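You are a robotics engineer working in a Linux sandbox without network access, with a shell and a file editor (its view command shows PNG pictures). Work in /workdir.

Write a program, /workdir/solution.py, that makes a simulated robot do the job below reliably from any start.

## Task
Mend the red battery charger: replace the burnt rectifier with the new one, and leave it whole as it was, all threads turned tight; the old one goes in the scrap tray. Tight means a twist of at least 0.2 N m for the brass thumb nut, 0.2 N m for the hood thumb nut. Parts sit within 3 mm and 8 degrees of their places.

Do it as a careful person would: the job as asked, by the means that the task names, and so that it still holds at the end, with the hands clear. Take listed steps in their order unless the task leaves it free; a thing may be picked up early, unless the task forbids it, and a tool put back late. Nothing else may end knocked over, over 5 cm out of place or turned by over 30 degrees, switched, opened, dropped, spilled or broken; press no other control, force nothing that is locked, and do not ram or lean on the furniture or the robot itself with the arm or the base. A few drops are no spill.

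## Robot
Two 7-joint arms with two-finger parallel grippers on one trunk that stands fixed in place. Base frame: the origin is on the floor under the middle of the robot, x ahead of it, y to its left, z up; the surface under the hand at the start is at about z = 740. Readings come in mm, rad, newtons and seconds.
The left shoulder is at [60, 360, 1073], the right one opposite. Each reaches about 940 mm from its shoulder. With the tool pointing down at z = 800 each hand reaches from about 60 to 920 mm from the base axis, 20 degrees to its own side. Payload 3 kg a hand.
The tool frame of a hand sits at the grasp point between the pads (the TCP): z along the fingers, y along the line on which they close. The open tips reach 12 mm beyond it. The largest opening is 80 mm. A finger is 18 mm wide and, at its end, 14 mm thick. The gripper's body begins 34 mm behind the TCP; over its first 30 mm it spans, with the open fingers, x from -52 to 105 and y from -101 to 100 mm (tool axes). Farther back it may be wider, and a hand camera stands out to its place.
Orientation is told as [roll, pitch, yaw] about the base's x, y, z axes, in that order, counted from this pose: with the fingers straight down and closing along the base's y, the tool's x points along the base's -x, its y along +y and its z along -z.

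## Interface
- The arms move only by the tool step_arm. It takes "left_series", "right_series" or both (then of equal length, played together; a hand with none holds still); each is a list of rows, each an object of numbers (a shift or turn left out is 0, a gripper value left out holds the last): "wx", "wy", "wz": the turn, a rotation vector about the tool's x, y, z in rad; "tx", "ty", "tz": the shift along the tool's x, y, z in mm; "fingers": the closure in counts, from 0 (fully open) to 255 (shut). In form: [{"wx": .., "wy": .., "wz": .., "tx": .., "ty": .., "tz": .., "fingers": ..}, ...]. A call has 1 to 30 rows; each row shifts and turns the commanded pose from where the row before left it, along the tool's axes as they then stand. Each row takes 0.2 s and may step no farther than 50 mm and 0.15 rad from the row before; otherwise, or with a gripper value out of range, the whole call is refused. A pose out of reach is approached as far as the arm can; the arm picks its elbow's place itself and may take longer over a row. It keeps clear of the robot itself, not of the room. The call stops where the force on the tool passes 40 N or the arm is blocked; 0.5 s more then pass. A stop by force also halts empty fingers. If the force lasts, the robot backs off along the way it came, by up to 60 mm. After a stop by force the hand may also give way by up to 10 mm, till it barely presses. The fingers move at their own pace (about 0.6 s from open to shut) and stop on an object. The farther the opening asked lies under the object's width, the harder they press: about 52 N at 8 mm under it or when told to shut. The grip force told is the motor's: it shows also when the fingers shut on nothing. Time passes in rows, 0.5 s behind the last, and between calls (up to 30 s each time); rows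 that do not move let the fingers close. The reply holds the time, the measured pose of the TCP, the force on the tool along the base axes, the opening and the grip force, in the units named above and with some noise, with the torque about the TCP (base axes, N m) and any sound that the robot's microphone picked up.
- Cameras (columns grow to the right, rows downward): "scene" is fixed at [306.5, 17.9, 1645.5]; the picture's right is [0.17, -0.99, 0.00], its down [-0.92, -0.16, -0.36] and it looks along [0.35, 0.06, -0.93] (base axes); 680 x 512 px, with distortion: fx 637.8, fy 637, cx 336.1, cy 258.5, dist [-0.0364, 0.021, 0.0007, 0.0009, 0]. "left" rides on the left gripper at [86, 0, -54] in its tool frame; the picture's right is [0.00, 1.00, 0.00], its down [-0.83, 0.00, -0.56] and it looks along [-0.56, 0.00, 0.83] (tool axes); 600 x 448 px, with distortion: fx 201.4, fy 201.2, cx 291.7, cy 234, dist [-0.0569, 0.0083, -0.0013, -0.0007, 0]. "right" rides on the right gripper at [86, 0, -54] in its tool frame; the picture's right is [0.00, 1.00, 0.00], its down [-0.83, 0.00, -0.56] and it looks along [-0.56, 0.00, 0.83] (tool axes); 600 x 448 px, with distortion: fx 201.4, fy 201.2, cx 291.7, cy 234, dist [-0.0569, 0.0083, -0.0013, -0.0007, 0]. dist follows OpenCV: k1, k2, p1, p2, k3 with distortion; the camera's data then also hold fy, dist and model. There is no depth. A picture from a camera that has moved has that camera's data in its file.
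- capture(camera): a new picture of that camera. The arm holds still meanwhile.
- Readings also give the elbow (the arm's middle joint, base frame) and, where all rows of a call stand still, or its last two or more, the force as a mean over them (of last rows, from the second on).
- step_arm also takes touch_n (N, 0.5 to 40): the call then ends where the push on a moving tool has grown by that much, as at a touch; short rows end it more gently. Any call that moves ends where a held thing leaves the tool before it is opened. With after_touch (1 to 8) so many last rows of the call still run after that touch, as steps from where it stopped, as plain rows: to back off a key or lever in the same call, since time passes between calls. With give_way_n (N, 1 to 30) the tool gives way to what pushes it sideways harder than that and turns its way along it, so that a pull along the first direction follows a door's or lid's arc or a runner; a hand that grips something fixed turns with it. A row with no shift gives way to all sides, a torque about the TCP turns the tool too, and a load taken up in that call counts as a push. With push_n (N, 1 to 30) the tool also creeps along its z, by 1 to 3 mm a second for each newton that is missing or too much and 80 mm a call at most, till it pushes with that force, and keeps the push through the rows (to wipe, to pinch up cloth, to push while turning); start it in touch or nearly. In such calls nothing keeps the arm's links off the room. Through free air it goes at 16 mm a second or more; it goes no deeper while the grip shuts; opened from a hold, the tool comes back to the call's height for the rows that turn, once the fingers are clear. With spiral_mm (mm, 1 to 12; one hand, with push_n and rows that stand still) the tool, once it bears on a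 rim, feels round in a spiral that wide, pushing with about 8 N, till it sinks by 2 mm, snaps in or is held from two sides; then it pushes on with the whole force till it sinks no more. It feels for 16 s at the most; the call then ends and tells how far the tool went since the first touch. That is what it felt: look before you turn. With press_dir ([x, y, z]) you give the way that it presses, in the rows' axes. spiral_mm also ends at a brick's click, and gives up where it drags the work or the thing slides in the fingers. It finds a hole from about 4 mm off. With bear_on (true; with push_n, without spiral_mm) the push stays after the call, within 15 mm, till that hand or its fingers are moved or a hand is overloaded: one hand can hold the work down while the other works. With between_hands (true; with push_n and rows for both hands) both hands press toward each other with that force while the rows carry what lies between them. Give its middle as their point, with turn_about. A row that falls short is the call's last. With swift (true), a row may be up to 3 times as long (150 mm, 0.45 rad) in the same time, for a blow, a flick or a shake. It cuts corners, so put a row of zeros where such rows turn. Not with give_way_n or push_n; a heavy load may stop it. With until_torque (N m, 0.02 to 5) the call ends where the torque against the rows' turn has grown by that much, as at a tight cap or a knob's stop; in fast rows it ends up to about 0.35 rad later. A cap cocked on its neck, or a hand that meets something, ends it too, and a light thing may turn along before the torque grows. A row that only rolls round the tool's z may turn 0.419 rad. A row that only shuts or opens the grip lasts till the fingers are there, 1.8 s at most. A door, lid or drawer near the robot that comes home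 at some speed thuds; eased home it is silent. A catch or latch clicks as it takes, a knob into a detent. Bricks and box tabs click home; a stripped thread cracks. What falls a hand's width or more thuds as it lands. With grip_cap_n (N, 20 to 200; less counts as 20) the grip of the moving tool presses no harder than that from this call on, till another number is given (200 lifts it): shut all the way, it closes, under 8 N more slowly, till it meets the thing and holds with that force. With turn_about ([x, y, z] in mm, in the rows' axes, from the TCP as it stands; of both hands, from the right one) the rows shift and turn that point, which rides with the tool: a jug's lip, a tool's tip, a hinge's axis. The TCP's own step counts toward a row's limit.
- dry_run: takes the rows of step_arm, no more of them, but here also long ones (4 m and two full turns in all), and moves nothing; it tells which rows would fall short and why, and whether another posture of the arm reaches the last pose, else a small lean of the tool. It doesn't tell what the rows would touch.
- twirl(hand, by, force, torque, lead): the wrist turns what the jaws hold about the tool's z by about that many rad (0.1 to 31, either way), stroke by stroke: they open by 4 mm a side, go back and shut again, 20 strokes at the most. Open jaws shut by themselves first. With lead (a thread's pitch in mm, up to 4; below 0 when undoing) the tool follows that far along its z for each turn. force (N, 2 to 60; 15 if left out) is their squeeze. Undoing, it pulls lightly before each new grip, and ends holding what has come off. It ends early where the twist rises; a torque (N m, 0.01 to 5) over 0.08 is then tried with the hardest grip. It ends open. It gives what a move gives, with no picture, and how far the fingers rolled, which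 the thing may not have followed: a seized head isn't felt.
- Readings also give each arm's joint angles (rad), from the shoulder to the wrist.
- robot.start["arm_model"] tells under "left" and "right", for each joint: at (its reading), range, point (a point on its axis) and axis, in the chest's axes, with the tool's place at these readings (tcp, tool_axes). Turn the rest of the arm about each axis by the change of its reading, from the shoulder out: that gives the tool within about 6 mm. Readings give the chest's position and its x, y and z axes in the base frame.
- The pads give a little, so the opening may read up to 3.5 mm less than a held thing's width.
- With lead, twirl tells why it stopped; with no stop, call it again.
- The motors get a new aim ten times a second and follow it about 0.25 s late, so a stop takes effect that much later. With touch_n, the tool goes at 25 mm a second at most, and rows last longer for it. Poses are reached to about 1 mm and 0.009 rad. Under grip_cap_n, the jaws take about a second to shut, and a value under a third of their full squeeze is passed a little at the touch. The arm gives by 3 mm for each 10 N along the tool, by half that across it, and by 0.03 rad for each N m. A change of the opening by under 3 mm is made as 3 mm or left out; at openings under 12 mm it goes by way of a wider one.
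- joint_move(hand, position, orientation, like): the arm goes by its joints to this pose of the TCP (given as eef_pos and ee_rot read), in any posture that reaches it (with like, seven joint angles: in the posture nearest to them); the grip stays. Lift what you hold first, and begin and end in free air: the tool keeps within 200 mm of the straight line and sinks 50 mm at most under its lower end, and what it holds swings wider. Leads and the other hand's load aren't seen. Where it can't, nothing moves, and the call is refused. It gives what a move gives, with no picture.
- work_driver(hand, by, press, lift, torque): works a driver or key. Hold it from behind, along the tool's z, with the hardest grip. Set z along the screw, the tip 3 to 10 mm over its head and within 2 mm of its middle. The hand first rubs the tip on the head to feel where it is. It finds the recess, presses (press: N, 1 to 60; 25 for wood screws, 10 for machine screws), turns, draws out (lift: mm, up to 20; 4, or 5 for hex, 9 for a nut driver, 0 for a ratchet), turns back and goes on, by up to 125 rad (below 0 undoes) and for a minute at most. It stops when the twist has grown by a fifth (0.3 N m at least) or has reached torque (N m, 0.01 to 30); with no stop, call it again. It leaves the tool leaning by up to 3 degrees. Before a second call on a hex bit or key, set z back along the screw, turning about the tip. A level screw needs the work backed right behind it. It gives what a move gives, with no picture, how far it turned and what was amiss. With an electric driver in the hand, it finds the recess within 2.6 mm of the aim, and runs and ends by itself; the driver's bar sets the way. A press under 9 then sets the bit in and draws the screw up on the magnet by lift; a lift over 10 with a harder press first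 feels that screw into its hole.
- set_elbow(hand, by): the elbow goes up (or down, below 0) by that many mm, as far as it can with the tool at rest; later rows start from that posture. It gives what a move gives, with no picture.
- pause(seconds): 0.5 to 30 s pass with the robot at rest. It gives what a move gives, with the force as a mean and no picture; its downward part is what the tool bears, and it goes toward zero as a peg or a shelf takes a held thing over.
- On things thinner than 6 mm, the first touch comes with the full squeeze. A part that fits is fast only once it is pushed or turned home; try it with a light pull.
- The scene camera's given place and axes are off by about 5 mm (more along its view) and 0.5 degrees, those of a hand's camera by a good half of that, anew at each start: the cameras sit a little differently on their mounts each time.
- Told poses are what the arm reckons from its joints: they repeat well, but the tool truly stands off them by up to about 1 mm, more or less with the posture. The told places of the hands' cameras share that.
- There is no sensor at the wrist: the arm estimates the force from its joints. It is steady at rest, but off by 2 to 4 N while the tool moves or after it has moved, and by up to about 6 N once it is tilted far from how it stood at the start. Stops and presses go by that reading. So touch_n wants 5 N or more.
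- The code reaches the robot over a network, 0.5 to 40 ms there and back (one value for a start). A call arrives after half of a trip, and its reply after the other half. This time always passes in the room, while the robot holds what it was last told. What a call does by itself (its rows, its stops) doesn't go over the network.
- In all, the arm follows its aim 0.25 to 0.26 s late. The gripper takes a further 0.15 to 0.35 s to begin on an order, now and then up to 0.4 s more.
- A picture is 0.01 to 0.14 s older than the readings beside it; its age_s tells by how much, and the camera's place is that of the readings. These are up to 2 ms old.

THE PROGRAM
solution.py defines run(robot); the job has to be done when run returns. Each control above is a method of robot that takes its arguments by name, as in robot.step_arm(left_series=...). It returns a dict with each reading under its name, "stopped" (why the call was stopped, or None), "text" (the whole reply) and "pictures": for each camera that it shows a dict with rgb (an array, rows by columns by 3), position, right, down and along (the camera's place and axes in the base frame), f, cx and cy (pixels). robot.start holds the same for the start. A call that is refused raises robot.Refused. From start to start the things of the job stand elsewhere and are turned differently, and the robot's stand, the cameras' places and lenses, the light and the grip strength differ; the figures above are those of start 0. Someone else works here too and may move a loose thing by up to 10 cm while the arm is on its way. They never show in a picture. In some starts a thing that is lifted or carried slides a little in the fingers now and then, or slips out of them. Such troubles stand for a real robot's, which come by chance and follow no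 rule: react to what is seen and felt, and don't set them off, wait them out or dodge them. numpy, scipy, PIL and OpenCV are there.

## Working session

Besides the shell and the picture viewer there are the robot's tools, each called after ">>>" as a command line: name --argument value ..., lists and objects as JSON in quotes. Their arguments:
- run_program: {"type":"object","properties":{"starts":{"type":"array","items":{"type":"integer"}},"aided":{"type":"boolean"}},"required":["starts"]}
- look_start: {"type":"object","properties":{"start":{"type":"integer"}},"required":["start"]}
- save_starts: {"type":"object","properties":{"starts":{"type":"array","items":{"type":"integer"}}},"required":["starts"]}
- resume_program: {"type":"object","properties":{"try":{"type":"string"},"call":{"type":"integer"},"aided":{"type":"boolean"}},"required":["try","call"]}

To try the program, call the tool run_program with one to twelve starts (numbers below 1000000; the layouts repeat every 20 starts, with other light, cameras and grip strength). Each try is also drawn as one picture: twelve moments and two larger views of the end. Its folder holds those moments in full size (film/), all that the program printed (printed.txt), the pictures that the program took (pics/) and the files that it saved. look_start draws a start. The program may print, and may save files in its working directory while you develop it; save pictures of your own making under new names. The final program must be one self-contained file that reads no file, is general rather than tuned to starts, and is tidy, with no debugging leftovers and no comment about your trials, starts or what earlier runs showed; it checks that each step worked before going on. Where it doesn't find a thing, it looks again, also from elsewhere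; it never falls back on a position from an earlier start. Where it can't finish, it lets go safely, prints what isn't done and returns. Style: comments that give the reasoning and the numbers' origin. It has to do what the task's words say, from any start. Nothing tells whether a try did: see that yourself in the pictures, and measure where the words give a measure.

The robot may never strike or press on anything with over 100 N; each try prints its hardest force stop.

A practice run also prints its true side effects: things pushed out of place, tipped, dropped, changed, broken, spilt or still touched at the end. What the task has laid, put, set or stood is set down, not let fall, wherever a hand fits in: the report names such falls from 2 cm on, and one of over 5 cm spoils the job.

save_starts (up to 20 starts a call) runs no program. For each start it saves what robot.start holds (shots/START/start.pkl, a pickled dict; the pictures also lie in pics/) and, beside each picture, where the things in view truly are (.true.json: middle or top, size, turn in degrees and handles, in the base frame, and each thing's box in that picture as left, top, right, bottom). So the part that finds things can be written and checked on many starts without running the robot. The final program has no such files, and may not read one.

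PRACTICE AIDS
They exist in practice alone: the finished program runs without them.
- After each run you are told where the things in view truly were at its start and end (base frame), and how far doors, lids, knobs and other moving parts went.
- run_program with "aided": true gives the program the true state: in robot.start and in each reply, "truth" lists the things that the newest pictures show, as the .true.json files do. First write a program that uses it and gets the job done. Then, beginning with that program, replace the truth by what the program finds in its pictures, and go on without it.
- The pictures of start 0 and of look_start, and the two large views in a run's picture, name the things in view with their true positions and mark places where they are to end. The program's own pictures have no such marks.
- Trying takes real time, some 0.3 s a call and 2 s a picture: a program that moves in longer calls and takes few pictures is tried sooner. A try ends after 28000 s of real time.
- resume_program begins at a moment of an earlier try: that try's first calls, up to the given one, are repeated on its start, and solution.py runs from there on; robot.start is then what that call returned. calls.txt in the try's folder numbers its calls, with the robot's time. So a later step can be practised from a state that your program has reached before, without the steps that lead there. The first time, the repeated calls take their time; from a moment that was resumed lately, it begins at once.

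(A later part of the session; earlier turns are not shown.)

```bash
cd /workdir && cat src/a_head.py src/b_shapes.py src/c_view.py
```

```text
import copy
from contextlib import suppress
from itertools import islice, product

import cv2
import numpy as np
from scipy.spatial.transform import Rotation

PI = np.pi
X, Y, UP = np.eye(3)


# ---------------------------------------------------------------- poses

def pose(p=(0, 0, 0), R=np.eye(3)):
    T = np.eye(4)
    T[:3, :3], T[:3, 3] = R, p
    return T


def turn(w):
    return Rotation.from_rotvec(w).as_matrix()


def flat(p, yaw=0.0):
    """The pose of an upright thing."""
    return pose(p, turn(UP * yaw))


def down(p, yaw, pitch=0.0):
    """The pose of a tool that points down, or is pitched from there about the line on which the
    fingers close; a pitch above 0 raises the camera."""
    return pose(p, turn(UP * yaw) @ np.diag([-1.0, 1.0, -1.0]) @ turn(Y * pitch))


def at(T, P):
    return np.asarray(P, float) @ T[:3, :3].T + T[:3, 3]


def nudged(T, d):
    """T shifted by d[:3] and turned about its own origin by d[3:]."""
    return pose(T[:3, 3] + d[:3], turn(d[3:]) @ T[:3, :3])


def yaw_of(T):
    """Heading of a thing or tool, read from its y axis."""
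    return np.arctan2(-T[0, 1], T[1, 1])


def tilt_of(T):
    return np.arccos(np.clip(T[2, 2], -1, 1))


def angle_between(A, B):
    return Rotation.from_matrix(A[:3, :3].T @ B[:3, :3]).magnitude()


def level(grip):
    """A part's pose in the tool's frame without its lean."""
    tool = down((0, 0, 0), 0)
    return inv(tool) @ flat(at(tool, grip[:3, 3]), yaw_of(tool @ grip))


def wrap(a, period=2 * PI):
    return (a + period / 2) % period - period / 2


def norm(v):
    return np.linalg.norm(v, axis=-1)


def grid(*axes):
    return np.stack(np.meshgrid(*axes, indexing='ij'), -1).reshape(-1, len(axes))


inv = np.linalg.inv


# ---------------------------------------------------------------- edge models
# A model is a table of points on edges: place (3), direction (3), the normals
# of the two faces that meet there (3 + 3), and 1 where the edge shows only as
# an outline (the flank of a cylinder).

def line(a, b, n1=UP, n2=UP, step=3.0, outline=0):
    a, b = np.array(a, float), np.array(b, float)
    n = max(2, int(norm(b - a) / step))
    return np.array([[*(a + (b - a) * (i + 0.5) / n), *((b - a) / norm(b - a)), *n1, *n2, outline]
                     for i in range(n)])


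def ring(r, z, face=1, n=12, xy=(0, 0), rim=False):
    """A circle on a top (face 1) or bottom (-1); a rim also shows from the side."""
    rows = []
    for a in np.arange(n) * 2 * PI / n:
        out = np.array([np.cos(a), np.sin(a), 0])
        rows.append([*(r * out + [*xy, z]), *np.cross(UP, out), *(face * UP), *(out if rim else face * UP), 0])
    return np.array(rows)


def flanks(r, z0, z1, xy=(0, 0), step=4.0):
    ways = [np.array([np.cos(a), np.sin(a), 0]) for a in np.arange(49) * PI / 24]
    return np.vstack([line(r * b + [*xy, z0], r * b + [*xy, z1], a, c, step, 1)
                      for a, b, c in zip(ways[0::2], ways[1::2], ways[2::2])])


def block(lo, hi, step=3.0):
    rows, corner, axes = [], np.array([lo, hi], float), np.eye(3)
    for k in range(3):
        i, j = (k + 1) % 3, (k + 2) % 3
        for s, t in grid((0, 1), (0, 1)):
            base = axes[i] * corner[s, i] + axes[j] * corner[t, j]
            rows.append(line(base + axes[k] * lo[k], base + axes[k] * hi[k],
                             axes[i] * (2 * s - 1), axes[j] * (2 * t - 1), step))
    return np.vstack(rows)


def moved(model, T):
    R = T[:3, :3]
    return np.hstack([at(T, model[:, :3]), *[model[:, i:i + 3] @ R.T for i in (3, 6, 9)], model[:, 12:]])


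# ---------------------------------------------------------------- seeing

class View:
    """One picture with its camera; for a hand's camera also the tool's pose and opening."""

    def __init__(self, pic, tool=None, opening=80.0, mount=np.zeros(6)):
        self.rgb = cv2.GaussianBlur(pic['rgb'].astype(np.float32), (0, 0), 0.6)
        # The root lifts the dark parts, so that black on grey counts like grey on white.
        tone = np.sqrt(self.rgb + 4) * 16
        gx, gy = (cv2.Scharr(tone, cv2.CV_32F, *k, scale=1 / 32) for k in ((1, 0), (0, 1)))
        self.slopes = np.dstack([(gx * gx).sum(2), (gx * gy).sum(2), (gy * gy).sum(2)])
        self.focal = np.array([pic['f'], pic.get('fy', pic['f'])])
        self.centre = np.array([pic['cx'], pic['cy']])
        self.dist = np.array(pic.get('dist', np.zeros(5)), float)
        u, _, v = np.linalg.svd(np.array([pic['right'], pic['down'], pic['along']], float).T)
        self.told = pose(pic['position'], u @ v)
        self.tool, self.opening = tool, opening
        self.remount(mount)

    def remount(self, mount):
        """Correct the told camera pose by the mount's error, given in the tool's axes."""
        self.pose = self.told
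        if self.tool is not None:
            self.pose = self.tool @ nudged(inv(self.tool) @ self.told, mount)
        self.eye = self.pose[:3, 3]

    def from_tool(self):
        """The same view with the tool's frame as the world, for a thing in the hand."""
        view = copy.copy(self)
        view.pose, view.tool = inv(self.tool) @ self.pose, np.eye(4)
        view.eye = view.pose[:3, 3]
        return view

    def project(self, P):
        q = (P - self.eye) @ self.pose[:3, :3]
        x, y = (np.clip(q[..., i] / np.maximum(q[..., 2], 1), -3, 3) for i in (0, 1))
        k1, k2, p1, p2, k3 = self.dist
        r = x * x + y * y
        s = 1 + np.minimum(r, 4) * (k1 + np.minimum(r, 4) * (k2 + np.minimum(r, 4) * k3))
        uv = [x * s + 2 * p1 * x * y + p2 * (r + 2 * x * x), y * s + 2 * p2 * x * y + p1 * (r + 2 * y * y)]
        return np.stack(uv, -1) * self.focal + self.centre

    def shows(self, P):
        """Which points lie in the picture and not behind the gripper."""
        uv = self.project(P)
        ok = np.all((uv > 3) & (uv < np.array(self.rgb.shape[1::-1]) - 4), -1)
        if self.tool is not None:
            eye, q = at(inv(self.tool), self.eye), at(inv(self.tool), P)
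            ray = q - eye
            ok &= -ray[..., 0] < 3.2 * ray[..., 2]          # the body fills the picture's foot
            for x in (10, 0, -10):                           # across the fingers' 18 mm
                s = (x - eye[0]) / np.minimum(ray[..., 0], -1e-6)
                y = np.abs(eye[1] + s * ray[..., 1]) - self.opening / 2
                back = 13 - (eye[2] + s * ray[..., 2])
                ok &= ~((s < 1) & (back > 0) & (y > -1.5) & (y < 16 + back))
        return ok

    def pick(self, image, uv):
        xy = np.asarray(uv, np.float32).reshape(-1, 2)
        padded = np.resize(xy, (-(-len(xy) // 512), 512, 2))
        out = cv2.remap(image, padded, None, cv2.INTER_LINEAR, borderMode=cv2.BORDER_REPLICATE)
        return out.reshape(-1, 3)[:len(xy)].reshape(*np.shape(uv)[:-1], 3)

    def colour(self, P):
        return self.pick(self.rgb, self.project(P))

    def facing(self, model):
        sight = self.eye - model[:, :3]
        sight /= norm(sight)[:, None]
        a, b = ((model[:, i:i + 3] * sight).sum(1) for i in (6, 9))
        return np.where(model[:, 12] > 0, a * b < 0, np.maximum(a, b) > 0.08)

    def across(self, P, along):
        """Where edge points show, and the unit normals of the edge in the picture."""
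        uv = self.project(P)
        t = self.project(P + 0.2 * along) - uv
        return uv, t[..., ::-1] * [1, -1] / (norm(t)[..., None] + 1e-9)

    def sharpness(self, uv, n):
        """How much more the picture changes across the edge than along it, from 0 to 1."""
        xx, xy, yy = np.moveaxis(self.pick(self.slopes, uv), -1, 0)
        cross = np.maximum(xx * n[..., 0] ** 2 + 2 * xy * n[..., 0] * n[..., 1] + yy * n[..., 1] ** 2, 0)
        gain = np.maximum(np.sqrt(cross) - np.sqrt(np.maximum(xx + yy - cross, 0)), 0)
        return gain ** 2 / (gain ** 2 + 6.0 ** 2)            # grain gives slopes of 1 to 3

    def match(self, model, reach):
        """For the visible points of a placed model, the likeliest edge within reach (px)."""
        index = np.flatnonzero(self.facing(model) & self.shows(model[:, :3]))
        uv, n = self.across(model[index, :3], model[index, 3:6])
        steps = np.arange(-reach - 1, reach + 1.01, 0.5)
        if not len(index):
            return index, uv, n, np.zeros(0)
        cut = self.pick(self.rgb, uv[:, None] + steps[:, None] * n[:, None])
        slope, steps = norm(cut[:, 2:] - cut[:, :-2]), steps[1:-1]
        left, mid, right = slope[:, :-2], slope[:, 1:-1], slope[:, 2:]
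        merit = np.where((mid >= left) & (mid >= right), np.sqrt(mid), 0) * np.exp(-(steps[1:-1] / reach) ** 2)
        rows, k = np.arange(len(index)), merit.argmax(1)
        left, mid, right = left[rows, k], mid[rows, k], right[rows, k]
        shift = steps[1:-1][k] + np.clip(0.25 * (right - left) / (2 * mid - left - right + 1e-6), -0.5, 0.5)
        found = uv + shift[:, None] * n
        return index, found, n, self.sharpness(found, n) * (merit[rows, k] > 0)


def solve(views, place, x, leeway, reaches=(4, 3, 2, 2, 1.5, 1.5)):
    """Adjust the numbers x, each loosely held within its leeway, till the model place(x)
    lies on the pictures' edges. Gives x and the share of the visible model that does."""
    x, leeway = np.array(x, float), np.array(leeway, float)
    start, free = x.copy(), np.flatnonzero(leeway)
    for reach in reaches:
        model = place(x)
        matches = [v.match(model, reach) for v in views]

        def misses(x):
            P = place(x)[:, :3]
            return np.concatenate([((v.project(P[i]) - uv) * n).sum(1) for v, (i, uv, n, _) in zip(views, matches)])

        sure = np.concatenate([m[3] for m in matches])
        if len(sure) < 8:
            return x, 0.0
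        r = misses(x)
        J = np.stack([(misses(x + 1e-3 * leeway * (np.arange(len(x)) == k)) - r) * 1e3 for k in free], 1)
        off, step = ((x - start)[free] / leeway[free]), np.zeros(len(free))
        for _ in range(3):
            w = sure / (1 + ((r + J @ step) / (0.3 * reach)) ** 2) ** 2 / 0.5 ** 2
            step = -np.linalg.solve(J.T * w @ J + np.eye(len(free)), J.T * w @ r + off)
        x[free] += step * leeway[free]
    return x, float(np.mean(sure * np.exp(-(misses(x) / 0.8) ** 2)))


def fit(views, model, T, leeway, **how):
    """Refine a thing's pose; leeway is for its shift and its turn along the base's axes."""
    d, score = solve(views, lambda d: moved(model, nudged(T, d)), np.zeros(6), leeway, **how)
    return nudged(T, d), score


def sweep(views, model, T, shifts):
    """How well the model at T, moved by each of the shifts, lies on the pictures' edges."""
    total, count = np.zeros(len(shifts)), np.zeros(len(shifts))
    placed = moved(model, T)
    for v in views:
        seen = placed[v.facing(placed)]
        P = seen[:, :3] + shifts[:, None]
        ok = v.shows(P)
        total += (v.sharpness(*v.across(P, seen[:, 3:6])) * ok).sum(1)
        count += np.maximum(ok.sum(1), 0.6 * len(seen))
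    return total / np.maximum(count, 1)
```

```bash
cd /workdir && cat src/d_kit.py src/e_find.py
```

```text
# ---------------------------------------------------------------- the kit
# Sizes in mm, measured on the parts. The charger's frame lies on the table under
# the hood's middle, x from its front to its back, y along the handle.

HOOD_TOP, WALL_TOP, POST_TIP = 99.0, 96.5, 114.0
POSTS = [(-42.0, 70.0), (42.0, -70.0)]
STUD, STUD_TIP = (0.0, -35.7), 95.0
PITCH, THREAD = 0.7, 5.0            # M4; a nut comes free this far above its seat


def outline(a, b, z=0.0, step=5.0, corner=0.0):
    return np.vstack([line((s * a, corner - b, z), (s * a, b - corner, z), step=step) for s in (1, -1)]
                     + [line((corner - a, s * b, z), (a - corner, s * b, z), step=step) for s in (1, -1)])


def stud_model(xy, tip):
    return np.vstack([ring(1.7, tip, n=8, xy=xy), flanks(2, tip - 13, tip, xy, 2)])


NUT = np.vstack([ring(12.75, 7, 1, 24, rim=True), ring(12.75, -2.1, -1, 24, rim=True),
                 flanks(12.75, -2, 7), ring(2.5, 7, 1, 10), ring(2.5, -7, -1, 10), ring(6.5, -7, -1, 16)])
SINK = np.vstack([ring(21, -9.5, -1, 40, rim=True), flanks(21, -9.5, 9.5, step=3),
                  ring(3.1, 9.5), ring(8, 9.5), ring(3.1, -9.5, -1)])
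DOT = np.array([-11.5, -11.5, 6.0])         # a rectifier's red dot, as it has to lie in the charger
RECTIFIER = np.vstack([block((-15.9, -15.9, -6), (15.9, 15.9, 6)), ring(3.3, 6), ring(3.3, -6, -1),
                       ring(2.7, 6, n=8, xy=DOT[:2])]
                      + [line((*p, -15), (*p, -6), -UP, -UP, 4) for p in grid((-10, 10), (-10, 10))])
HOOD = outline(62, 88, step=4)
CLOSED = np.vstack([outline(62, 88, HOOD_TOP, 4)] + [ring(12.75, HOOD_TOP + 13.9, n=24, xy=p) for p in POSTS])
CHASSIS = np.vstack(
    [line((s * x, -84, WALL_TOP), (s * x, 84, WALL_TOP), step=6) for s in (1, -1) for x in (57.8, 60.4)]
    + [line((s * 57.8, t * 84, 15), (s * 57.8, t * 84, WALL_TOP), -s * X, t * Y, 6) for s, t in grid((1, -1), (1, -1))]
    + [line((-57, s * 84, 15), (57, s * 84, 15), step=6) for s in (1, -1)]
    + [moved(outline(13.9, 32.7, 71.6, 4), pose((0, 29.4, 0)))]         # the transformer's core
    + [stud_model(p, POST_TIP) for p in POSTS])
TRAY = outline(40, 50, 0, 3, 10)
TRAY_RIM, TRAY_FLOOR, BOARD_TOP = 29.0, 13.0, 9.0


def ramp(value, zero, one):
    return np.clip((value - zero) / (one - zero), 0, 1)


def tint(name, rgb):
    """How well a colour fits a kind, from 0 to 1. Ratios are used, since the light changes;
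    the cameras' casts move them by under a tenth."""
    r, g, b = np.moveaxis(rgb + 8, -1, 0)
    light, warm, green = (r + g + b) / 3, r / b, 2 * g / (r + b)
    plain = ramp(green, 1.12, 1.06) * ramp(green, 0.86, 0.92)
    if name == 'red':
        return ramp(r / g, 1.3, 1.5) * ramp(g / b, 1.45, 1.25)
    if name == 'gold':
        return ramp(warm, 1.9, 2.5) * ramp(g / b, 1.5, 1.9)
    if name == 'silver':
        return plain * ramp(warm, 1.35, 1.15) * ramp(light, 70, 100)
    if name == 'black':
        return ramp(light, 55, 35)
    return plain * ramp(warm, 1.6, 1.35) * ramp(light, 190, 85)     # dark things glint grey


class Part:
    """A loose thing. Heights count from its origin: top (its upper face), foot (what it stands
    on), hold (the TCP; the fingertips then stay 2 to 4 mm above the foot or the seat) and core
    (the middle of what the pads press on)."""

    def __init__(self, name, model, colour, size, top, foot, hold, span, ways, seat, core=0.0):
        self.name, self.model, self.colour, self.size = name, model, colour, size
        self.top, self.foot, self.hold, self.span, self.core = top, foot, hold, span, core
        rim = model[:, :3]
        self.hull = np.vstack([rim, rim + UP * foot, UP * 34] if model is HOOD else [rim, UP * foot])
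        self.ways = ways            # in how many directions it can be gripped; 0 if round
        self.seat = np.array(seat, float)       # its place in the charger
        self.pose = None            # where it was last seen or put
        self.grip = None            # its pose in the tool's frame while it is held
        self.seated = True
        self.checked = False        # its pose comes fresh from a search from all sides


def make_parts():
    nuts = [Part('hood nut', NUT, 'dark', (24, 24), 7, -7, 7.3, 25, 0, (*p, HOOD_TOP + 7), 2.5) for p in POSTS]
    return (nuts,
            Part('hood', HOOD, 'red', (124, 176), 0, -80, 29, 14, 2, (0, 0, HOOD_TOP)),
            Part('brass nut', NUT, 'gold', (24, 24), 7, -7, 7.5, 25, 0, (*STUD, 87), 2.5),
            Part('heat sink', SINK, 'black', (38, 38), 9.5, -9.5, 11.5, 42, 0, (*STUD, 70.5)),
            Part('burnt rectifier', RECTIFIER, 'dark', (32, 32), 6, -15, 9.5, 32, 4, (*STUD, 55)),
            Part('new rectifier', RECTIFIER, 'silver', (32, 32), 6, -15, 10, 32, 4, (*STUD, 55)))


# ---------------------------------------------------------------- finding

def spots(views, colour, size, z, near, radius, count=4):
    """Likely poses of a patch of that colour and size at height z, the best first."""
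    cell = max(1.5, min(size) / 25)
    steps = np.arange(-radius - max(size), radius + max(size), cell)
    xy = grid(steps, steps).reshape(len(steps), len(steps), 2)
    P = np.dstack([xy + near[:2], np.full(xy.shape[:2], z)])
    seen = [v.shows(P).astype(np.float32) for v in views]
    likely = sum(tint(colour, v.colour(P)) * s for v, s in zip(views, seen)).astype(np.float32)
    seen = sum(seen)
    band = max(6, min(size) / 6)
    steps = np.arange(-int(0.75 * max(size) / cell) - 5, int(0.75 * max(size) / cell) + 6) * cell
    best, yaws = np.full(seen.shape, -1.0), np.zeros(seen.shape)
    for yaw in np.arange(0, PI / 2 - 0.01, PI / 12) if size[0] == size[1] else np.arange(0, PI - 0.01, PI / 36):
        beyond = (np.abs(grid(steps, steps) @ turn(UP * yaw)[:2, :2]) - np.array(size) / 2).max(1)
        shares = []
        for zone in (beyond < 0, (beyond > 2) & (beyond < 2 + band)):
            kernel = (zone / zone.sum()).reshape(len(steps), -1).astype(np.float32)
            shares.append(cv2.filter2D(likely, -1, kernel) / np.maximum(cv2.filter2D(seen, -1, kernel), 0.8))
        score = shares[0] - 0.8 * shares[1]
        yaws, best = np.where(score > best, yaw, yaws), np.maximum(score, best)
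    best[norm(xy) > radius] = -1
    found = []
    while len(found) < count and best.max() > 0.2:
        i = np.unravel_index(best.argmax(), best.shape)
        found.append(flat(P[i], yaws[i]))
        best[norm(xy - xy[i]) < 0.7 * min(size)] = -1
    return found


def snap(views, model, T, within, yaws=(0,), dz=0.0):
    """The best fit of a level model within so many mm of T and at these turns from it."""
    steps = np.arange(-within, within + 0.1, 1.0 if within < 9 else 1.5 if within < 50 else 2.5)
    shifts = grid(steps, steps, (0,))
    tries = []
    for yaw in yaws:
        turned = nudged(T, np.array([0, 0, 0, 0, 0, yaw]))
        scores = sweep(views, model, turned, shifts)
        tries.append((scores.max(), nudged(turned, np.r_[shifts[scores.argmax()], 0, 0, 0])))
    tries.sort(key=lambda t: -t[0])
    leeway = [3, 3, dz, 0, 0, 0.1 if len(yaws) > 1 else 0]
    return max((fit(views, model, T, leeway) for _, T in tries[:3]), key=lambda f: f[1])


def share(views, colour, T, points):
    """How much of these points of a thing at T has that colour."""
    P = at(T, points)
    seen = [tint(colour, v.colour(P))[v.shows(P)] for v in views]
    return float(np.concatenate(seen + [[0]]).mean())


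def lies(part):
    """Orientations that cover every way for a small part to lie, stand or lean."""
    alike = 6 if part.ways else 1           # a square repeats after 90 degrees, a disc at once
    return [turn(UP * k * PI / 12) @ turn(X * tilt) for tilt in np.radians([0, 180, 90, 50, 135])
            for k in range(alike if tilt % PI == 0 else 24)]


def locate(views, part, floors, ground):
    """The best fit of a small part that lies any way up on one of these points, and how sure that is."""
    seen = np.array([ground.in_sight(v, floors + 10 * UP) for v in views])
    patch = floors[:, None] + grid((-4, 4), (-4, 4), (10,))
    likely = sum(tint(part.colour, v.colour(patch)).mean(1) * s for v, s in zip(views, seen))
    keep = likely > 0.3 * np.maximum(seen.sum(0), 1)
    floors, seen = floors[keep], seen[:, keep]
    if not len(floors):
        return None, 0.0
    tries = []
    for R in lies(part):
        T = pose(-UP * (part.hull @ R[2]).min(), R)
        scores = sum(sweep([v], part.model[::2], T, floors) * s for v, s in zip(views, seen))
        scores /= np.maximum(seen.sum(0), 2)
        k = scores.argmax()
        tries.append((scores[k], pose(floors[k]) @ T, [v for v, s in zip(views, seen[:, k]) if s]))
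    fits = []
    for _, T, some in sorted(tries, key=lambda t: -t[0])[:14]:
        # Left free to lean, a wrong model bends itself onto more edges; so it has to gain a fifth by that.
        for leeway, weight in (([2, 2, 0.5, 0, 0, 0.1], 1.0), ([2, 2, 2, 0.15, 0.15, 0.1], 0.83)):
            T, score = fit(some, part.model, T, leeway)
            inner = 0.7 * part.hull + 0.3 * part.core * UP
            fits.append((T, score * weight * min(1, len(some) / 2) * (0.6 + 0.4 * share(some, part.colour, T, inner))))
    return max(fits, key=lambda f: f[1])


def locate_hood(views, hood, near, table, heading):
    """The hood near a point, on the table or askew on the chassis, and how sure that is. It looks the
    same from both ends, so it is taken to have turned by less than a quarter from that heading."""
    fits = []
    for z in table + np.array([80, HOOD_TOP, 120, 140]):
        for T in spots(views, 'red', hood.size, z, near, 200, 1):
            T = flat(T[:3, 3], heading + wrap(yaw_of(T) - heading, PI))
            fits.append(fit(views, HOOD, T, [8, 8, 4, 0, 0, 0.1], reaches=(10, 8, 6, 4, 3, 2, 2, 1.5)))
            for lean in grid((-0.3, 0, 0.3), (-0.3, 0, 0.3), (0,)):
                askew, score = fit(views, HOOD, T @ pose(R=turn(lean)), [15, 15, 15, 0.2, 0.2, 0.1],
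                                   reaches=(16, 14, 12, 10, 8, 6, 4, 3, 2, 2, 1.5))
                fits.append((askew, 0.83 * score))
    top = grid(np.arange(-50, 51, 20), np.arange(-75, 76, 15), (0,))
    return max(((T, s * ramp(share(views, 'red', T, top), 0.3, 0.6)) for T, s in fits), key=lambda f: f[1], default=(None, 0))


# ---------------------------------------------------------------- what is in the way

class Ground:
    """A map of the bench in cells of 1 mm: the heights of the known things, grown by a margin, and
    the places where something unknown stands (neither a known thing nor bare table shows there)."""

    HALF = 450
    UNKNOWN = 125           # how high unknown things are taken to be

    def __init__(self, middle, bare, blocks, margin=0.0):
        self.table, self.corner = middle[2], middle[:2] - self.HALF
        self.z = np.full((2 * self.HALF + 1,) * 2, self.table, np.float32)
        for T, (x0, y0), (x1, y1), top in sorted(blocks, key=lambda b: b[3]):
            x0, y0, x1, y1 = x0 - margin, y0 - margin, x1 + margin, y1 + margin
            corners = at(T, [(x0, y0, 0), (x1, y0, 0), (x1, y1, 0), (x0, y1, 0)])[:, :2] - self.corner
            cv2.fillConvexPoly(self.z, np.round(corners[:, ::-1]).astype(np.int32), float(top))
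        bare = cv2.resize(bare, self.z.shape, interpolation=cv2.INTER_NEAREST) > 0
        known = self.z > self.table + 1
        self.unknown = ~bare & ~known
        self.gaps = cv2.distanceTransform(np.pad(bare & ~known, 1).astype(np.uint8), cv2.DIST_L2, 5)[1:-1, 1:-1]

    def cells(self, P):
        i = np.clip(np.round(P[..., :2] - self.corner).astype(int), 0, 2 * self.HALF)
        return i[..., 0], i[..., 1]

    def height(self, P):
        return self.z[self.cells(P)]

    def room(self, P):
        """How far these points lie from the nearest thing."""
        return self.gaps[self.cells(P)]

    def clearance(self, tool, opening):
        """How far the gripper stays above the known things, and how much of it hangs low over others."""
        P = at(tool, hand_points(opening))
        cells = self.cells(P)
        return (P[:, 2] - self.z[cells]).min(), np.mean(self.unknown[cells] & (P[:, 2] < self.table + self.UNKNOWN))

    def in_sight(self, view, P):
        rays = P[:, None] + np.linspace(0.07, 0.65, 80)[:, None] * (view.eye - P[:, None])
        return view.shows(P) & (self.height(rays) < rays[..., 2]).all(1)
```

```bash
cd /workdir && cat src/f_arm.py
```

```text
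# ---------------------------------------------------------------- an arm

class Dropped(Exception):
    """The held part has left the fingers."""


class Stuck(Exception):
    """The job cannot go on."""


REACH = 795             # mm from the shoulder with the tool down; the arm is straight at 802
WRIST = (-3.4, 1.85)    # the last joint's range, less 0.25 rad at each end
TOUCH = 6               # N; the force reading of a moving arm is off by up to 4


def slab(xs, ys, z):
    return grid(*[np.linspace(lo, hi, int((hi - lo) / 7) + 2) for lo, hi in (xs, ys)], (z,))


# The gripper's body, its cable plug, the camera and the wrist, as points in the tool's frame.
BODY = np.vstack([slab((-22, 22), (-101, 101), -34), slab((-33, 33), (-101, 101), -46),
                  slab((-52, -33), (-70, 70), -45), slab((33, 105), (-30, 30), -44)]
                 + [slab((x, x), (-y, y), z) for x, y in ((-52, 70), (-33, 101), (105, 30)) for z in (-60, -75, -90)]
                 + [ring(r, z, n=40)[:, :3] for r, z in ((50, -105), (55, -135), (60, -165), (130, -207))])
FINGER = np.array([(x, y, z) for x in (-9, -4.5, 0, 4.5, 9)
                   for y, z in ((0, 12), (4, 12), (9, 12), (14, 12), (0, 3), (7, 3), (14, 3), (0, -5), (7, -5), (14, -5),
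                                (0, -12), (10, -12), (20, -12), (0, -22), (13, -22), (26, -20))])


def hand_points(opening):
    finger = FINGER + Y * opening / 2
    return np.vstack([finger, finger * [1, -1, 1], BODY])


class Arm:
    def __init__(self, robot, side):
        self.robot, self.side = robot, side
        self.sign = 1 if side == 'left' else -1
        self.shoulder = np.array(robot.start['arm_model'][side]['point'][0][:2], float)
        self.mount = np.zeros(6)        # how far the camera sits off its told place
        self.load = None
        self.empty = 0.0                # the opening to which the fingers go if the load leaves them
        self.yaw = 0.0                  # of the aim, counted on beyond half a turn
        self.read(robot.start)
        self.sync()

    def read(self, reply):
        def get(name):
            return np.array(reply[f'{self.side}_{name}'], float)
        R = Rotation.from_euler('xyz', get('ee_rot')).as_matrix() @ np.diag([-1.0, 1.0, -1.0])
        self.tool = pose(get('eef_pos'), R)
        self.width, self.twist = float(get('width')), float(get('wrist_torque')[2])
        self.joints = get('joint angles')

    def sync(self):
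        self.aim = self.tool.copy()
        self.yaw += wrap(yaw_of(self.tool) - self.yaw)

    def heading(self, p):
        return np.arctan2(*(p[:2] - self.shoulder)[::-1])

    def yaws(self, p):
        """The tool's lowest and highest yaw at p; the wrist turns with the arm's heading, and a
        little more as the elbow swings out."""
        return sorted(1.25 * self.heading(p) + self.sign * q for q in WRIST)

    def unwound(self, T):
        middle = np.mean(self.yaws(T[:3, 3]))
        return middle + wrap(yaw_of(T) - middle)

    def reaches(self, T):
        low, high = self.yaws(T[:3, 3])
        wrist = at(T, (0, 0, -207))
        return norm(wrist[:2] - self.shoulder) < REACH and low - 0.01 <= self.unwound(T) <= high + 0.01

    def run(self, rows, **how):
        """Play rows and keep track of the commanded pose. Tells why it stopped, if it did."""
        for i in range(0, len(rows), 30):
            part = rows[i:i + 30]
            reply = self.robot.step_arm(**{f'{self.side}_series': part}, **how)
            self.read(reply)
            before = self.yaw
            for row in part:
                step = np.array([row.get(k, 0.0) for k in ('tx', 'ty', 'tz', 'wx', 'wy', 'wz')])
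                self.aim = self.aim @ pose(step[:3], turn(step[3:]))
                self.yaw += wrap(yaw_of(self.aim) - self.yaw)
            short = norm(self.aim[:3, 3] - self.tool[:3, 3]) > 6
            why = reply['stopped'] or ('it fell short' if short and 'push_n' not in how else None)
            if why or 'push_n' in how:
                self.yaw = (self.yaw + before) / 2
                self.sync()
            if self.load and (self.width < self.empty + 2 or 'left the tool' in (why or '')):
                raise Dropped
            if why:
                return why
        return None

    def path(self, T, step, start=None, swing=0.14):
        """Rows along a straight line to T, with the wrist going the way that its range allows."""
        yaws = np.array([self.yaw if start is None else self.unwound(start), self.unwound(T)])
        start = self.aim if start is None else start
        first, last = (turn(-UP * y) @ P[:3, :3] for y, P in zip(yaws, (start, T)))
        lean = Rotation.from_matrix(first.T @ last).as_rotvec()
        shift = T[:3, 3] - start[:3, 3]
        n = int(max(norm(shift) / step, (abs(yaws[1] - yaws[0]) + norm(lean)) / swing)) + 1
        poses = [pose(start[:3, 3] + s * shift, turn(UP * (yaws @ [1 - s, s])) @ first @ turn(s * lean))
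                 for s in np.linspace(0, 1, n + 1)]
        steps = [inv(a) @ b for a, b in zip(poses, poses[1:])]
        return [dict(zip(('tx', 'ty', 'tz', 'wx', 'wy', 'wz'),
                         map(float, (*S[:3, 3], *Rotation.from_matrix(S[:3, :3]).as_rotvec())))) for S in steps]

    def could_visit(self, stops, height):
        """Ask the robot whether the arm can dip down to these poses, one after the other, from that height."""
        poses = [P for T in stops for P in (lifted(T, height), T, lifted(T, height))][:-1]
        rows = [row for start, T in zip([None] + poses, poses) for row in self.path(T, 300, start, 0.7)]
        return 'fall short' not in self.robot.dry_run(**{f'{self.side}_series': rows[:30]})['text']

    def go(self, T, step=40, **how):
        return self.run(self.path(T, step), **how)

    def shift(self, d, step=40, **how):
        return self.go(pose(d) @ self.aim, step, **how)

    def rise(self, z, step=25):
        if self.aim[2, 3] < z - 0.5:
            self.shift(UP * (z - self.aim[2, 3]), step)

    def untwist(self, height):
        """Passing over the shoulder, or through a stretched wrist, can leave two joints turned against
        each other, and one of them then runs out of range. Take up the plain posture again, high
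        enough for the 50 mm by which the tool may sink meanwhile."""
        self.rise(height)
        heading = self.heading(self.aim[:3, 3])
        like = [-self.sign * heading, 0.4, 0, 1.8, 0, 1.0, self.sign * (self.yaw - heading)]
        angles = Rotation.from_matrix(self.aim[:3, :3] @ np.diag([-1.0, 1.0, -1.0])).as_euler('xyz')
        try:
            self.read(self.robot.joint_move(hand=self.side, position=self.aim[:3, 3].tolist(),
                                            orientation=angles.tolist(), like=[float(q) for q in like]))
        except self.robot.Refused:
            return
        self.sync()

    def travel(self, T, height, opening=None):
        """Up to that height, across, and down at 50 mm/s, at which a stop stays well under 100 N."""
        height = max(height, T[2, 3])
        plumb = self.aim[2, 2] < -0.999
        if self.load is None and plumb and np.abs(self.joints[[2, 4]]).max() > 1.3:
            self.untwist(height + 130)
        self.rise(height)
        if self.load is None and plumb and abs(self.unwound(T) - self.yaw) > 1:
            self.run(rolls(np.clip(self.unwound(T), *self.yaws(self.aim[:3, 3])) - self.yaw))
        rows = self.path(lifted(T, height), 45)
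        if opening:
            rows[0].update(jaws(opening))
        if self.run(rows):
            self.untwist(height + 130)
            why = self.go(lifted(T, self.aim[2, 3]), 45)
            if why:
                raise Stuck(f'the {self.side} arm was stopped on its way ({why})')
        if self.aim[2, 3] > T[2, 3] + 0.1:
            self.go(T, 10)

    def settle(self, T):
        """Trim the aim till the tool stands at T; joint friction alone leaves up to 1 mm."""
        self.go(T, 8)
        for _ in range(4):
            miss = np.r_[T[:3, 3] - self.tool[:3, 3],
                         Rotation.from_matrix(T[:3, :3] @ self.tool[:3, :3].T).as_rotvec()]
            if norm(miss[:2]) < 0.35 and abs(miss[2]) < 0.7 and norm(miss[3:]) < 0.007:
                break
            self.go(nudged(self.aim, 0.7 * miss))

    def lower(self, z, beyond=0.0):
        """Sink to height z, or so far beyond it, till something is touched. Tells how far above z
        the tool stayed. An early stop is tried again a little harder, as it may be a false one."""
        for force in (TOUCH, TOUCH + 3):
            self.shift(UP * (z - beyond - self.tool[2, 3]), 4, touch_n=force)
            if self.tool[2, 3] < z + 1.5:
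                break
        return self.tool[2, 3] - z

    def grip(self, least, force):
        """Shut on something at least that wide. The fingers are told to stop 10 mm under that, which
        gives the full force, yet keeps them off the stud if the part should leave them."""
        self.empty = max(least - 10, 0)
        self.run([jaws(self.empty), {}], grip_cap_n=force)

    def look(self):
        picture = self.robot.capture(camera=self.side)['pictures'][self.side]
        return View(picture, self.tool, self.width, self.mount)


def lifted(T, z):
    return pose((*T[:2, 3], z), T[:3, :3])


def jaws(opening):
    return {'fingers': int(round(255 * (1 - min(opening, 80) / 80)))}


def rolls(angle, step=0.41):
    """Rows that change a downward tool's yaw by this angle."""
    n = int(abs(angle) / step) + 1
    return [{'wz': float(-angle / n)}] * n
```

```bash
cd /workdir && sed -n 1,400p src/g_job.py
```

```text
# ---------------------------------------------------------------- the job

CARRY = 150             # TCP over the table on the way: above the handle (133) and all that is parked
TIGHT = 0.36            # N m: near twice what is asked, and under the 0.5 at which the pads slip
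GENTLE, FIRM = 25, 200  # N of grip: a light part that slips out of a hard grip is shot away
SEEN = 0.28             # fits of the right thing score 0.35 to 0.8, fits to bare clutter under 0.25
PITCHES = np.radians([-28, -20, -10, 0, 15, 30, 40, 46, 52])    # beyond these the hand meets the table


class Job:
    def __init__(self, robot):
        self.robot = robot
        self.arms = [Arm(robot, 'left'), Arm(robot, 'right')]
        self.arm = self.worker = None
        self.nuts, self.hood, self.brass, self.sink, self.old, self.new = make_parts()
        self.parts = [*self.nuts, self.hood, self.brass, self.sink, self.old, self.new]
        self.new.seated = False
        self.table = 740.0                  # as the task gives it; measured below
        self.charger = self.board = self.tray = self.foam = self.bare = None
        self.done = 0

    def steps(self):
        steps = [('find the charger', self.survey)]
        for nut in self.nuts:
            steps += [('undo a hood nut', self.undo, nut), ('lay that nut aside', self.bring, nut, self.park)]
        steps += [('lift off the hood', self.bring, self.hood, self.park),
                  ('look inside', self.look_inside),
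                  ('undo the brass nut', self.undo, self.brass),
                  ('lay the brass nut aside', self.bring, self.brass, self.park),
                  ('take off the heat sink', self.bring, self.sink, self.park),
                  ('scrap the burnt rectifier', self.bring, self.old, self.scrap),
                  ('plug in the new rectifier', self.bring, self.new, self.mount),
                  ('put back the heat sink', self.bring, self.sink, self.mount),
                  ('screw the brass nut tight', self.fasten, self.brass),
                  ('put back the hood', self.bring, self.hood, self.mount)]
        return steps + [('screw a hood nut tight', self.fasten, nut) for nut in self.nuts]

    def mend(self):
        for name, action, *things in self.steps()[self.done:]:
            action(*things)
            self.done += 1
            print('done:', name)
        self.rest(self.arm)

    # ------------------------------------------------------------ the arms

    def rest(self, arm):
        """Out to its own side and high up, clear of the other arm and of the cameras' view."""
        place = down((arm.shoulder[0] + 360, arm.shoulder[1] + 150 * arm.sign, self.table + 340), 0)
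        arm.rise(self.table + 260)
        arm.go(place, 45)

    def other(self):
        return self.arms[self.arm is self.arms[0]]

    def use(self, arm):
        if arm is not self.arm:
            self.arm = arm
            self.rest(self.other())
            arm.rise(self.table + 260)

    def travel(self, T, opening=None):
        arm = self.arm
        height = self.table + (POST_TIP + 12 + arm.load.hold + 80 if arm.load is self.hood else CARRY)
        if norm(T[:2, 3] - arm.aim[:2, 3]) < 10 and angle_between(T, arm.aim) < 0.2:
            height = arm.aim[2, 3]
        elif arm.aim[2, 3] > height + 60:
            height += 60
        arm.travel(T, height, opening)

    def view_of(self, p, height, yaw=0.0, back=0.0):
        """A picture of point p from that height over the table, as near as the arm reaches."""
        arm = self.arm
        xy = p[:2] - back * np.array([np.cos(yaw), np.sin(yaw)])
        out = xy - arm.shoulder
        xy = arm.shoulder + out * min(1, (REACH - 20) / norm(out))
        low, high = arm.yaws(xy)
        T = down((*xy, self.table + height), yaw)
        self.travel(down(T[:3, 3], np.clip(arm.unwound(T), low, high)), None if arm.load else 80)
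        return arm.look()

    def views_round(self, p, height, back=0.0):
        """Pictures of a point from four sides."""
        low, high = self.arm.yaws(p)
        yaws = np.linspace(low + 0.3, high - 0.3, 4)
        return [self.view_of(p, height, yaw, back) for yaw in (yaws if self.arm.yaw < yaws.mean() else yaws[::-1])]

    # ------------------------------------------------------------ finding the charger

    def survey(self):
        pictures = self.robot.start['pictures']
        views = [View(pictures['scene'])] + [View(pictures[a.side], a.tool) for a in self.arms]
        for height in (0, 300, 340):
            if height:
                for arm in self.arms:
                    self.use(arm)
                    views.append(self.view_of(arm.shoulder + [440, -200 * arm.sign], height))
                self.rest(self.arm)
                views.append(View(self.robot.capture(camera='scene')['pictures']['scene']))
            for T in spots(views, 'red', self.hood.size, self.table + HOOD_TOP, np.array([550, 0]), 500, 1 + height // 150):
                if self.measure(flat((*T[:2, 3], self.table), wrap(yaw_of(T), PI))):
                    return
        raise Stuck('the charger was not found')

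    def measure(self, charger):
        """Go and see whether that is the charger; if so, take stock of all that stands round it."""
        self.use(min(self.arms, key=lambda a: norm(charger[:2, 3] - a.shoulder)))
        front = self.view_of(charger[:3, 3], 270, back=190)
        charger = self.hood_in([front], charger)
        if charger is None:
            return False
        self.worker = min(self.arms, key=lambda a: norm(at(charger, [(*p, 0) for p in POSTS])[:, :2] - a.shoulder).max())
        if self.worker is not self.arm:
            self.use(self.worker)
            front = self.view_of(charger[:3, 3], 270, back=190)
        charger, views = self.calibrate(charger, 10, 0)
        if charger is None:
            return False
        self.charger = self.board = charger
        self.table = charger[2, 3]
        front.remount(self.arm.mount)
        self.note_seats()
        self.map_table([front] + views)
        self.find_tray(views + [front])
        self.new.pose = self.foam = self.find_new(views + [front])
        self.feel_table()
        self.use(self.other())
        self.calibrate(self.charger, 0, 3)
        return True

    def hood_in(self, views, near):
        """The charger's rough pose from the red of its hood."""
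        for T in spots(views, 'red', self.hood.size, self.table + HOOD_TOP, near[:3, 3], 110, 1):
            if share(views, 'red', T, grid(np.arange(-50, 51, 20), np.arange(-75, 76, 15), (0,))) > 0.45:
                return flat((*T[:2, 3], self.table), wrap(yaw_of(T), PI))
        return None

    def calibrate(self, charger, hood_leeway, camera_leeway):
        """Look at the hood from four sides: that gives both its pose and the camera's mount. It
        cannot tell the camera's height from the hood's, so only one of the two is left free."""
        arm = self.arm
        views = self.views_round(charger[:3, 3], 200)
        guess = self.hood_in(views, charger)
        if guess is None:
            return None, views

        def place(x):
            for v in views:
                v.remount(x[6:])
            return moved(CLOSED, nudged(guess, x[:6]))

        x, score = solve(views, place, np.zeros(12), [10, 10, hood_leeway, 0, 0, 0.1, 3, 3, camera_leeway, 0.005, 0.005, 0.005],
                         reaches=(12, 10, 8, 6, 5, 4, 3, 2, 2, 1.5, 1.5))
        if score < 0.35:
            return None, views
        arm.mount = x[6:]
        return nudged(guess, x[:6]), views

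    def note_seats(self):
        for part in self.parts:
            if part.seated:
                part.pose = self.charger @ pose(part.seat)

    def map_table(self, views):
        """Note where the bare table top shows in any of the views, in cells of 5 mm."""
        steps = np.arange(-450, 451, 5.0)
        P = grid(steps, steps, (0,)) + self.board[:3, 3]
        colours = [np.log(v.colour(P) + 8) for v in views]
        hues = [c - c.mean(1, keepdims=True) for c in colours]
        seen = [v.shows(P) for v in views]
        local = at(inv(self.board), P)
        near = seen[0] & (local[:, 0] < -120) & (norm(local) < 300)
        hue, light = np.median(hues[0][near], 0), np.median(colours[0][near])
        bare = np.any([s & (norm(h - hue) < 0.075) & (np.abs(c.mean(1) - light) < 0.55)
                       for s, h, c in zip(seen, hues, colours)], 0)
        self.bare = cv2.medianBlur(bare.reshape(len(steps), -1).astype(np.uint8), 3)

    def find_tray(self, views, near=None, radius=350):
        near = self.charger[:3, 3] if near is None else near
        fits = [snap(views, TRAY, T, 8, np.arange(-0.15, 0.16, 0.05))
                for T in spots(views, 'silver', (80, 100), self.table + TRAY_RIM, near, radius, 3)]
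        T, score = max(fits, key=lambda f: f[1], default=(None, 0))
        if score > 0.33:
            self.tray = T
        return score > 0.33

    def find_new(self, views):
        fits = [self.recognise(self.new, views, T @ pose((0, 0, -6)), 6)
                for T in spots(views, 'silver', (32, 32), self.table + 33, self.charger[:3, 3], 350)]
        T, score = max(fits, key=lambda f: f[1], default=(None, 0))
        return T if score > 0.35 else None

    def feel_table(self):
        """Touch the table with the fingertips; what the camera made of its height was off by the
        error of the camera's own height."""
        arm = self.arm
        spot = self.free_spot(self.nuts[0], down(UP * 7, 0))
        self.travel(pose(UP * 10) @ spot, 30)
        arm.shift(UP * -24, 2, touch_n=TOUCH)
        error = arm.tool[2, 3] - 12 - self.table
        arm.shift(UP * 30)
        if abs(error) > 9:
            raise Stuck('the table is not where the camera shows it')
        arm.mount[2] -= error
        self.table += error
        for name in ('charger', 'board', 'tray', 'foam'):
            if getattr(self, name) is not None:
                setattr(self, name, pose(UP * error) @ getattr(self, name))
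        self.new.pose = self.foam
        self.note_seats()

    def look_inside(self):
        """The hood looks the same from both ends; the transformer and the brass nut tell which is which."""
        self.use(self.worker)
        view = self.approach(self.charger @ down(UP * 185, -self.arm.sign * PI / 2), 80)
        ends = [self.charger @ flat((0, 0, 0), yaw) for yaw in (0, PI)]
        self.charger = max(ends, key=lambda T: self.recognise(self.brass, [view], T @ pose(self.brass.seat), 4)[1])
        if self.charger is ends[1]:
            self.hood.pose = self.hood.pose @ flat((0, 0, 0), PI)
            for nut in self.nuts:
                nut.seat = nut.seat * [-1, -1, 1]
        self.note_seats()

    def find_charger(self, views, far=False):
        """Follow the charger, which stands loose: near its last place, or as far as it may have been moved."""
        model = CHASSIS if not self.hood.seated else moved(HOOD, pose(self.hood.seat))
        turns = np.arange(-0.2, 0.21, 0.025)
        for within, yaws in [(3, (-0.01, 0.01)), (25, turns)] + [(110, turns)] * far:
            T, score = snap(views, model, self.charger, within, yaws)
            if score > 0.36:
                self.charger = T
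                self.note_seats()
                return True
        return False

    def refind_charger(self):
        if not self.find_charger(self.views_round(self.charger[:3, 3], 210)[::2], far=True):
            raise Stuck('the charger is no longer where it was')

    def approach(self, T, opening=None):
        """Go to a pose over the charger and take a picture, which brings the charger's pose up to date."""
        self.travel(T, opening)
        view = self.arm.look()
        if not self.find_charger([view]):
            over = inv(self.charger) @ T
            self.refind_charger()
            self.travel(self.charger @ over, opening)
            view = self.arm.look()
        return view

    # ------------------------------------------------------------ what is in the way

    def blocks(self, but=None):
        """All known things as boxes: a frame, the corners in it, and the top's height."""
        t, c = self.table, self.charger
        boxes = [(self.board, (-105, -250), (105, 210), t + BOARD_TOP), (c, (-74, -60), (-60, 0), t + 50),
                 (c, (-60, -84), (60, 84), t + 15), (c, (-14, -4), (14, 63), t + 72), (c, (-27, 8), (27, 52), t + 58),
                 (c @ pose((*STUD, 0)), (-17, -17), (17, 17), t + 49), (c @ pose((*STUD, 0)), (-2, -2), (2, 2), t + STUD_TIP)]
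        boxes += [(c, (x - 1.5, -84), (x + 1.5, 84), t + WALL_TOP) for x in (-59, 59)]
        boxes += [(c @ pose((*p, 0)), (-4, -4), (4, 4), t + POST_TIP) for p in POSTS]
        if self.foam is not None:
            boxes.append((self.foam, (-22, -22), (22, 22), t + 21))
        if self.tray is not None:
            boxes.append((self.tray, (-40, -50), (40, 50), t + TRAY_FLOOR))
            boxes += [(self.tray, (x - 2, -50), (x + 2, 50), t + TRAY_RIM) for x in (-38, 38)]
            boxes += [(self.tray, (-40, y - 2), (40, y + 2), t + TRAY_RIM) for y in (-48, 48)]
        for part in self.parts:
            if part is not but and part.pose is not None and part.grip is None:
                half = np.array(part.size) / 2 + 1
                boxes.append((flat(part.pose[:3, 3], yaw_of(part.pose)), -half, half, part.pose[2, 3] + part.top))
                if part is self.hood:
                    boxes.append((part.pose, (-7, -46), (7, 46), part.pose[2, 3] + 34))
        return boxes

    def ground(self, but=None, margin=0.0):
        return Ground(self.board[:3, 3], self.bare, self.blocks(but), margin)

    def free_spots(self, part, grip, start, pitch=0.0, arms=None, room=0):
        """Tool poses that put the part on bare table and leave the hand free to open: those nearest
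        to start come first, unless they have less than the wanted room round them."""
        ground, tool = self.ground(part, 10), down((0, 0, 0), 0, pitch)
        height = -min(at(tool @ grip, part.hull)[:, 2].min(), at(tool, FINGER)[:, 2].min())
        steps = np.arange(-440, 441, 10.0)
        P = grid(steps, steps, (height,)) + self.board[:3, 3]
        P = P[(ground.room(P) > min(part.size) / 2 + 22) & (P[:, 0] < self.charger[0, 3])]
        for arm in arms or [self.arm]:
            P = P[norm(P[:, :2] - arm.shoulder) < REACH - 50]
        if part is self.hood:               # the tray and the new rectifier have to stay within reach of the fingers
            for T in (self.tray, self.new.pose):
                P = P if T is None else P[norm(P[:, :2] - T[:2, 3]) > 205]
        rim = grid(*[np.linspace(-s / 2 - 15, s / 2 + 15, s // 10 + 5) for s in part.size], (0,))
        for p in P[np.argsort(norm(P[:, :2] - start[:2, 3]) + 4 * np.maximum(room - ground.room(P), 0))]:
            for quarters in (0,) if part is self.hood else (0, 1, -1, 2):
                tool = down(p, yaw_of(start) + quarters * PI / 2, pitch)
                if self.arm.reaches(tool) and ground.room(at(tool @ grip, rim)).min() > 0:
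                    gap, unknown = ground.clearance(tool, part.span + 20)
                    if gap > -1 and unknown < 0.02:
                        yield tool

    def free_spot(self, part, grip, arms=None):
        for tool in self.free_spots(part, grip, self.arm.aim, 0.0, arms):
            return tool
        raise Stuck(f'there is no room on the table for the {part.name}')

    # ------------------------------------------------------------ seeing a part

    def recognise(self, part, views, T, within):
        """The part's pose near T if it stands upright there, and how sure that is."""
        T = flat(T[:3, 3], yaw_of(T))
        yaws = np.arange(-0.2, 0.21, 0.1 if part.ways == 4 else 0.025) if part.ways else (0,)
        T, score = snap(views, part.model, T, within, yaws)
        if part.ways == 4:
            T = max((T @ flat((0, 0, 0), k * PI / 2) for k in range(4)),
                    key=lambda T: share(views, 'red', T, DOT + grid((-1, 1), (-1, 1), (0,))))
            T, score = fit(views, part.model, T, [2, 2, 0, 0, 0, 0.05])
        face = grid(*[np.array([-0.25, 0.25]) * s for s in part.size], (part.top,))
        return T, score * (0.6 + 0.4 * ramp(share(views, part.colour, T, face), 0.15, 0.6))

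    def floors(self, part, ground, near, radius):
        """Points on which a lost part may lie: on top of the known things, or part way down a stud."""
        steps = np.arange(-radius, radius + 0.1, 2.0)
        P = grid(steps, steps, (0,)) + near
        P[:, 2] = ground.height(P)
        tip = POST_TIP if part in self.nuts else STUD_TIP
        down_stud = at(self.charger, grid(part.seat[:1], part.seat[1:2], np.arange(part.seat[2] + part.foot, tip, 2.0)))
        P = np.vstack([P, down_stud])
        return P[norm(P[:, :2] - near[:2]) <= radius]

    def search(self, part, near):
        """Find a part that has fallen or been moved, however it lies: first round the place where it was
        last known to be, then farther off. What is seen from afar has to hold up from close by."""
        part.pose, part.seated, part.checked = None, False, True
        ground, best, wrong = self.ground(part), (None, 0.0), []
        farther = near + 170 * ring(1, 0, n=6)[:, :3]
        for p in [near, *farther[~ground.unknown[ground.cells(farther)]]]:
            self.use(min(self.arms, key=lambda a: max(norm(p[:2] - a.shoulder), REACH - 90) - (a is self.arm)))
            if part is self.hood:
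                found = locate_hood(self.views_round(p, 240), part, p, self.table, yaw_of(self.charger))
                best = max(best, found, key=lambda f: f[1])
            else:
                views = self.views_round(p, CARRY, 30)
                for radius in (20, 125, 125):
                    floors = self.floors(part, ground, p, radius)
                    for q in wrong:
                        floors = floors[norm(floors - q) > 18]
                    T, score = locate(views, part, floors, ground)
                    if score > 0.2 and norm(T[:2, 3] - p[:2]) > 45:
                        T, score = locate(self.views_round(T[:3, 3], CARRY, 30), part,
                                          self.floors(part, ground, T[:3, 3], 10), ground)
                    best = max(best, (T, score), key=lambda f: f[1])
                    if best[1] > 0.42:
                        break
                    wrong += [T[:3, 3]] if score else []
            if best[1] > 0.33:
                break
        if best[1] < 0.25:
            raise Stuck(f'the {part.name} was not found')
        part.pose = best[0]

    def confirm(self, part):
        """See whether a part that was just let go stands where it was put; if not, find how it lies."""
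        meant = part.pose
        T, score = self.recognise(part, [self.arm.look()], meant, 8)
        if score > SEEN:
            part.pose = T
        else:
            self.search(part, meant[:3, 3])
        return tilt_of(part.pose) < 0.1 and norm(part.pose[:3, 3] - meant[:3, 3]) < 4

    def check_grip(self, part, view):
        """Measure how the part sits in the fingers. Tells how far it leans."""
        hand = [view.from_tool()]
        steps = np.arange(-12, 12.1, 1.0)
        shifts = grid(steps, (0,), steps)
        best = fit(hand, part.model, part.grip, [2, 0.5, 0.3 if part is not self.hood else 2, 0, 0.03, 0.02 * bool(part.ways)])
        for lean in np.arange(-0.6, 0.61, 0.15) if best[1] < 0.45 else ():
            T = nudged(part.grip, np.array([0, 0, 0, 0, lean, 0]))
            T = nudged(T, np.r_[shifts[sweep(hand, part.model, T, shifts).argmax()], 0, 0, 0])
            T, score = fit(hand, part.model, T, [2, 0.5, 2, 0, 0.1, 0.02 * bool(part.ways)])
            if score > max(best[1] * 1.25, 0.45):
                best = T, score
        if best[1] > 0.3:
            part.grip = best[0]
        return np.arccos(min(1, abs(part.grip[2, 2])))

    # ------------------------------------------------------------ taking and putting

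    def bring(self, part, put):
        """Get the part to where put sets it, taking it up again wherever it falls."""
        misses = 0
        for _ in range(16):
            try:
                if part.grip is None:
                    if part.pose is None:
                        self.search(part, self.charger[:3, 3])
                    options = self.grips(part, put == self.mount)
                    if not options or misses % 4 == 3:
                        misses += not self.rescue(part, misses)
```

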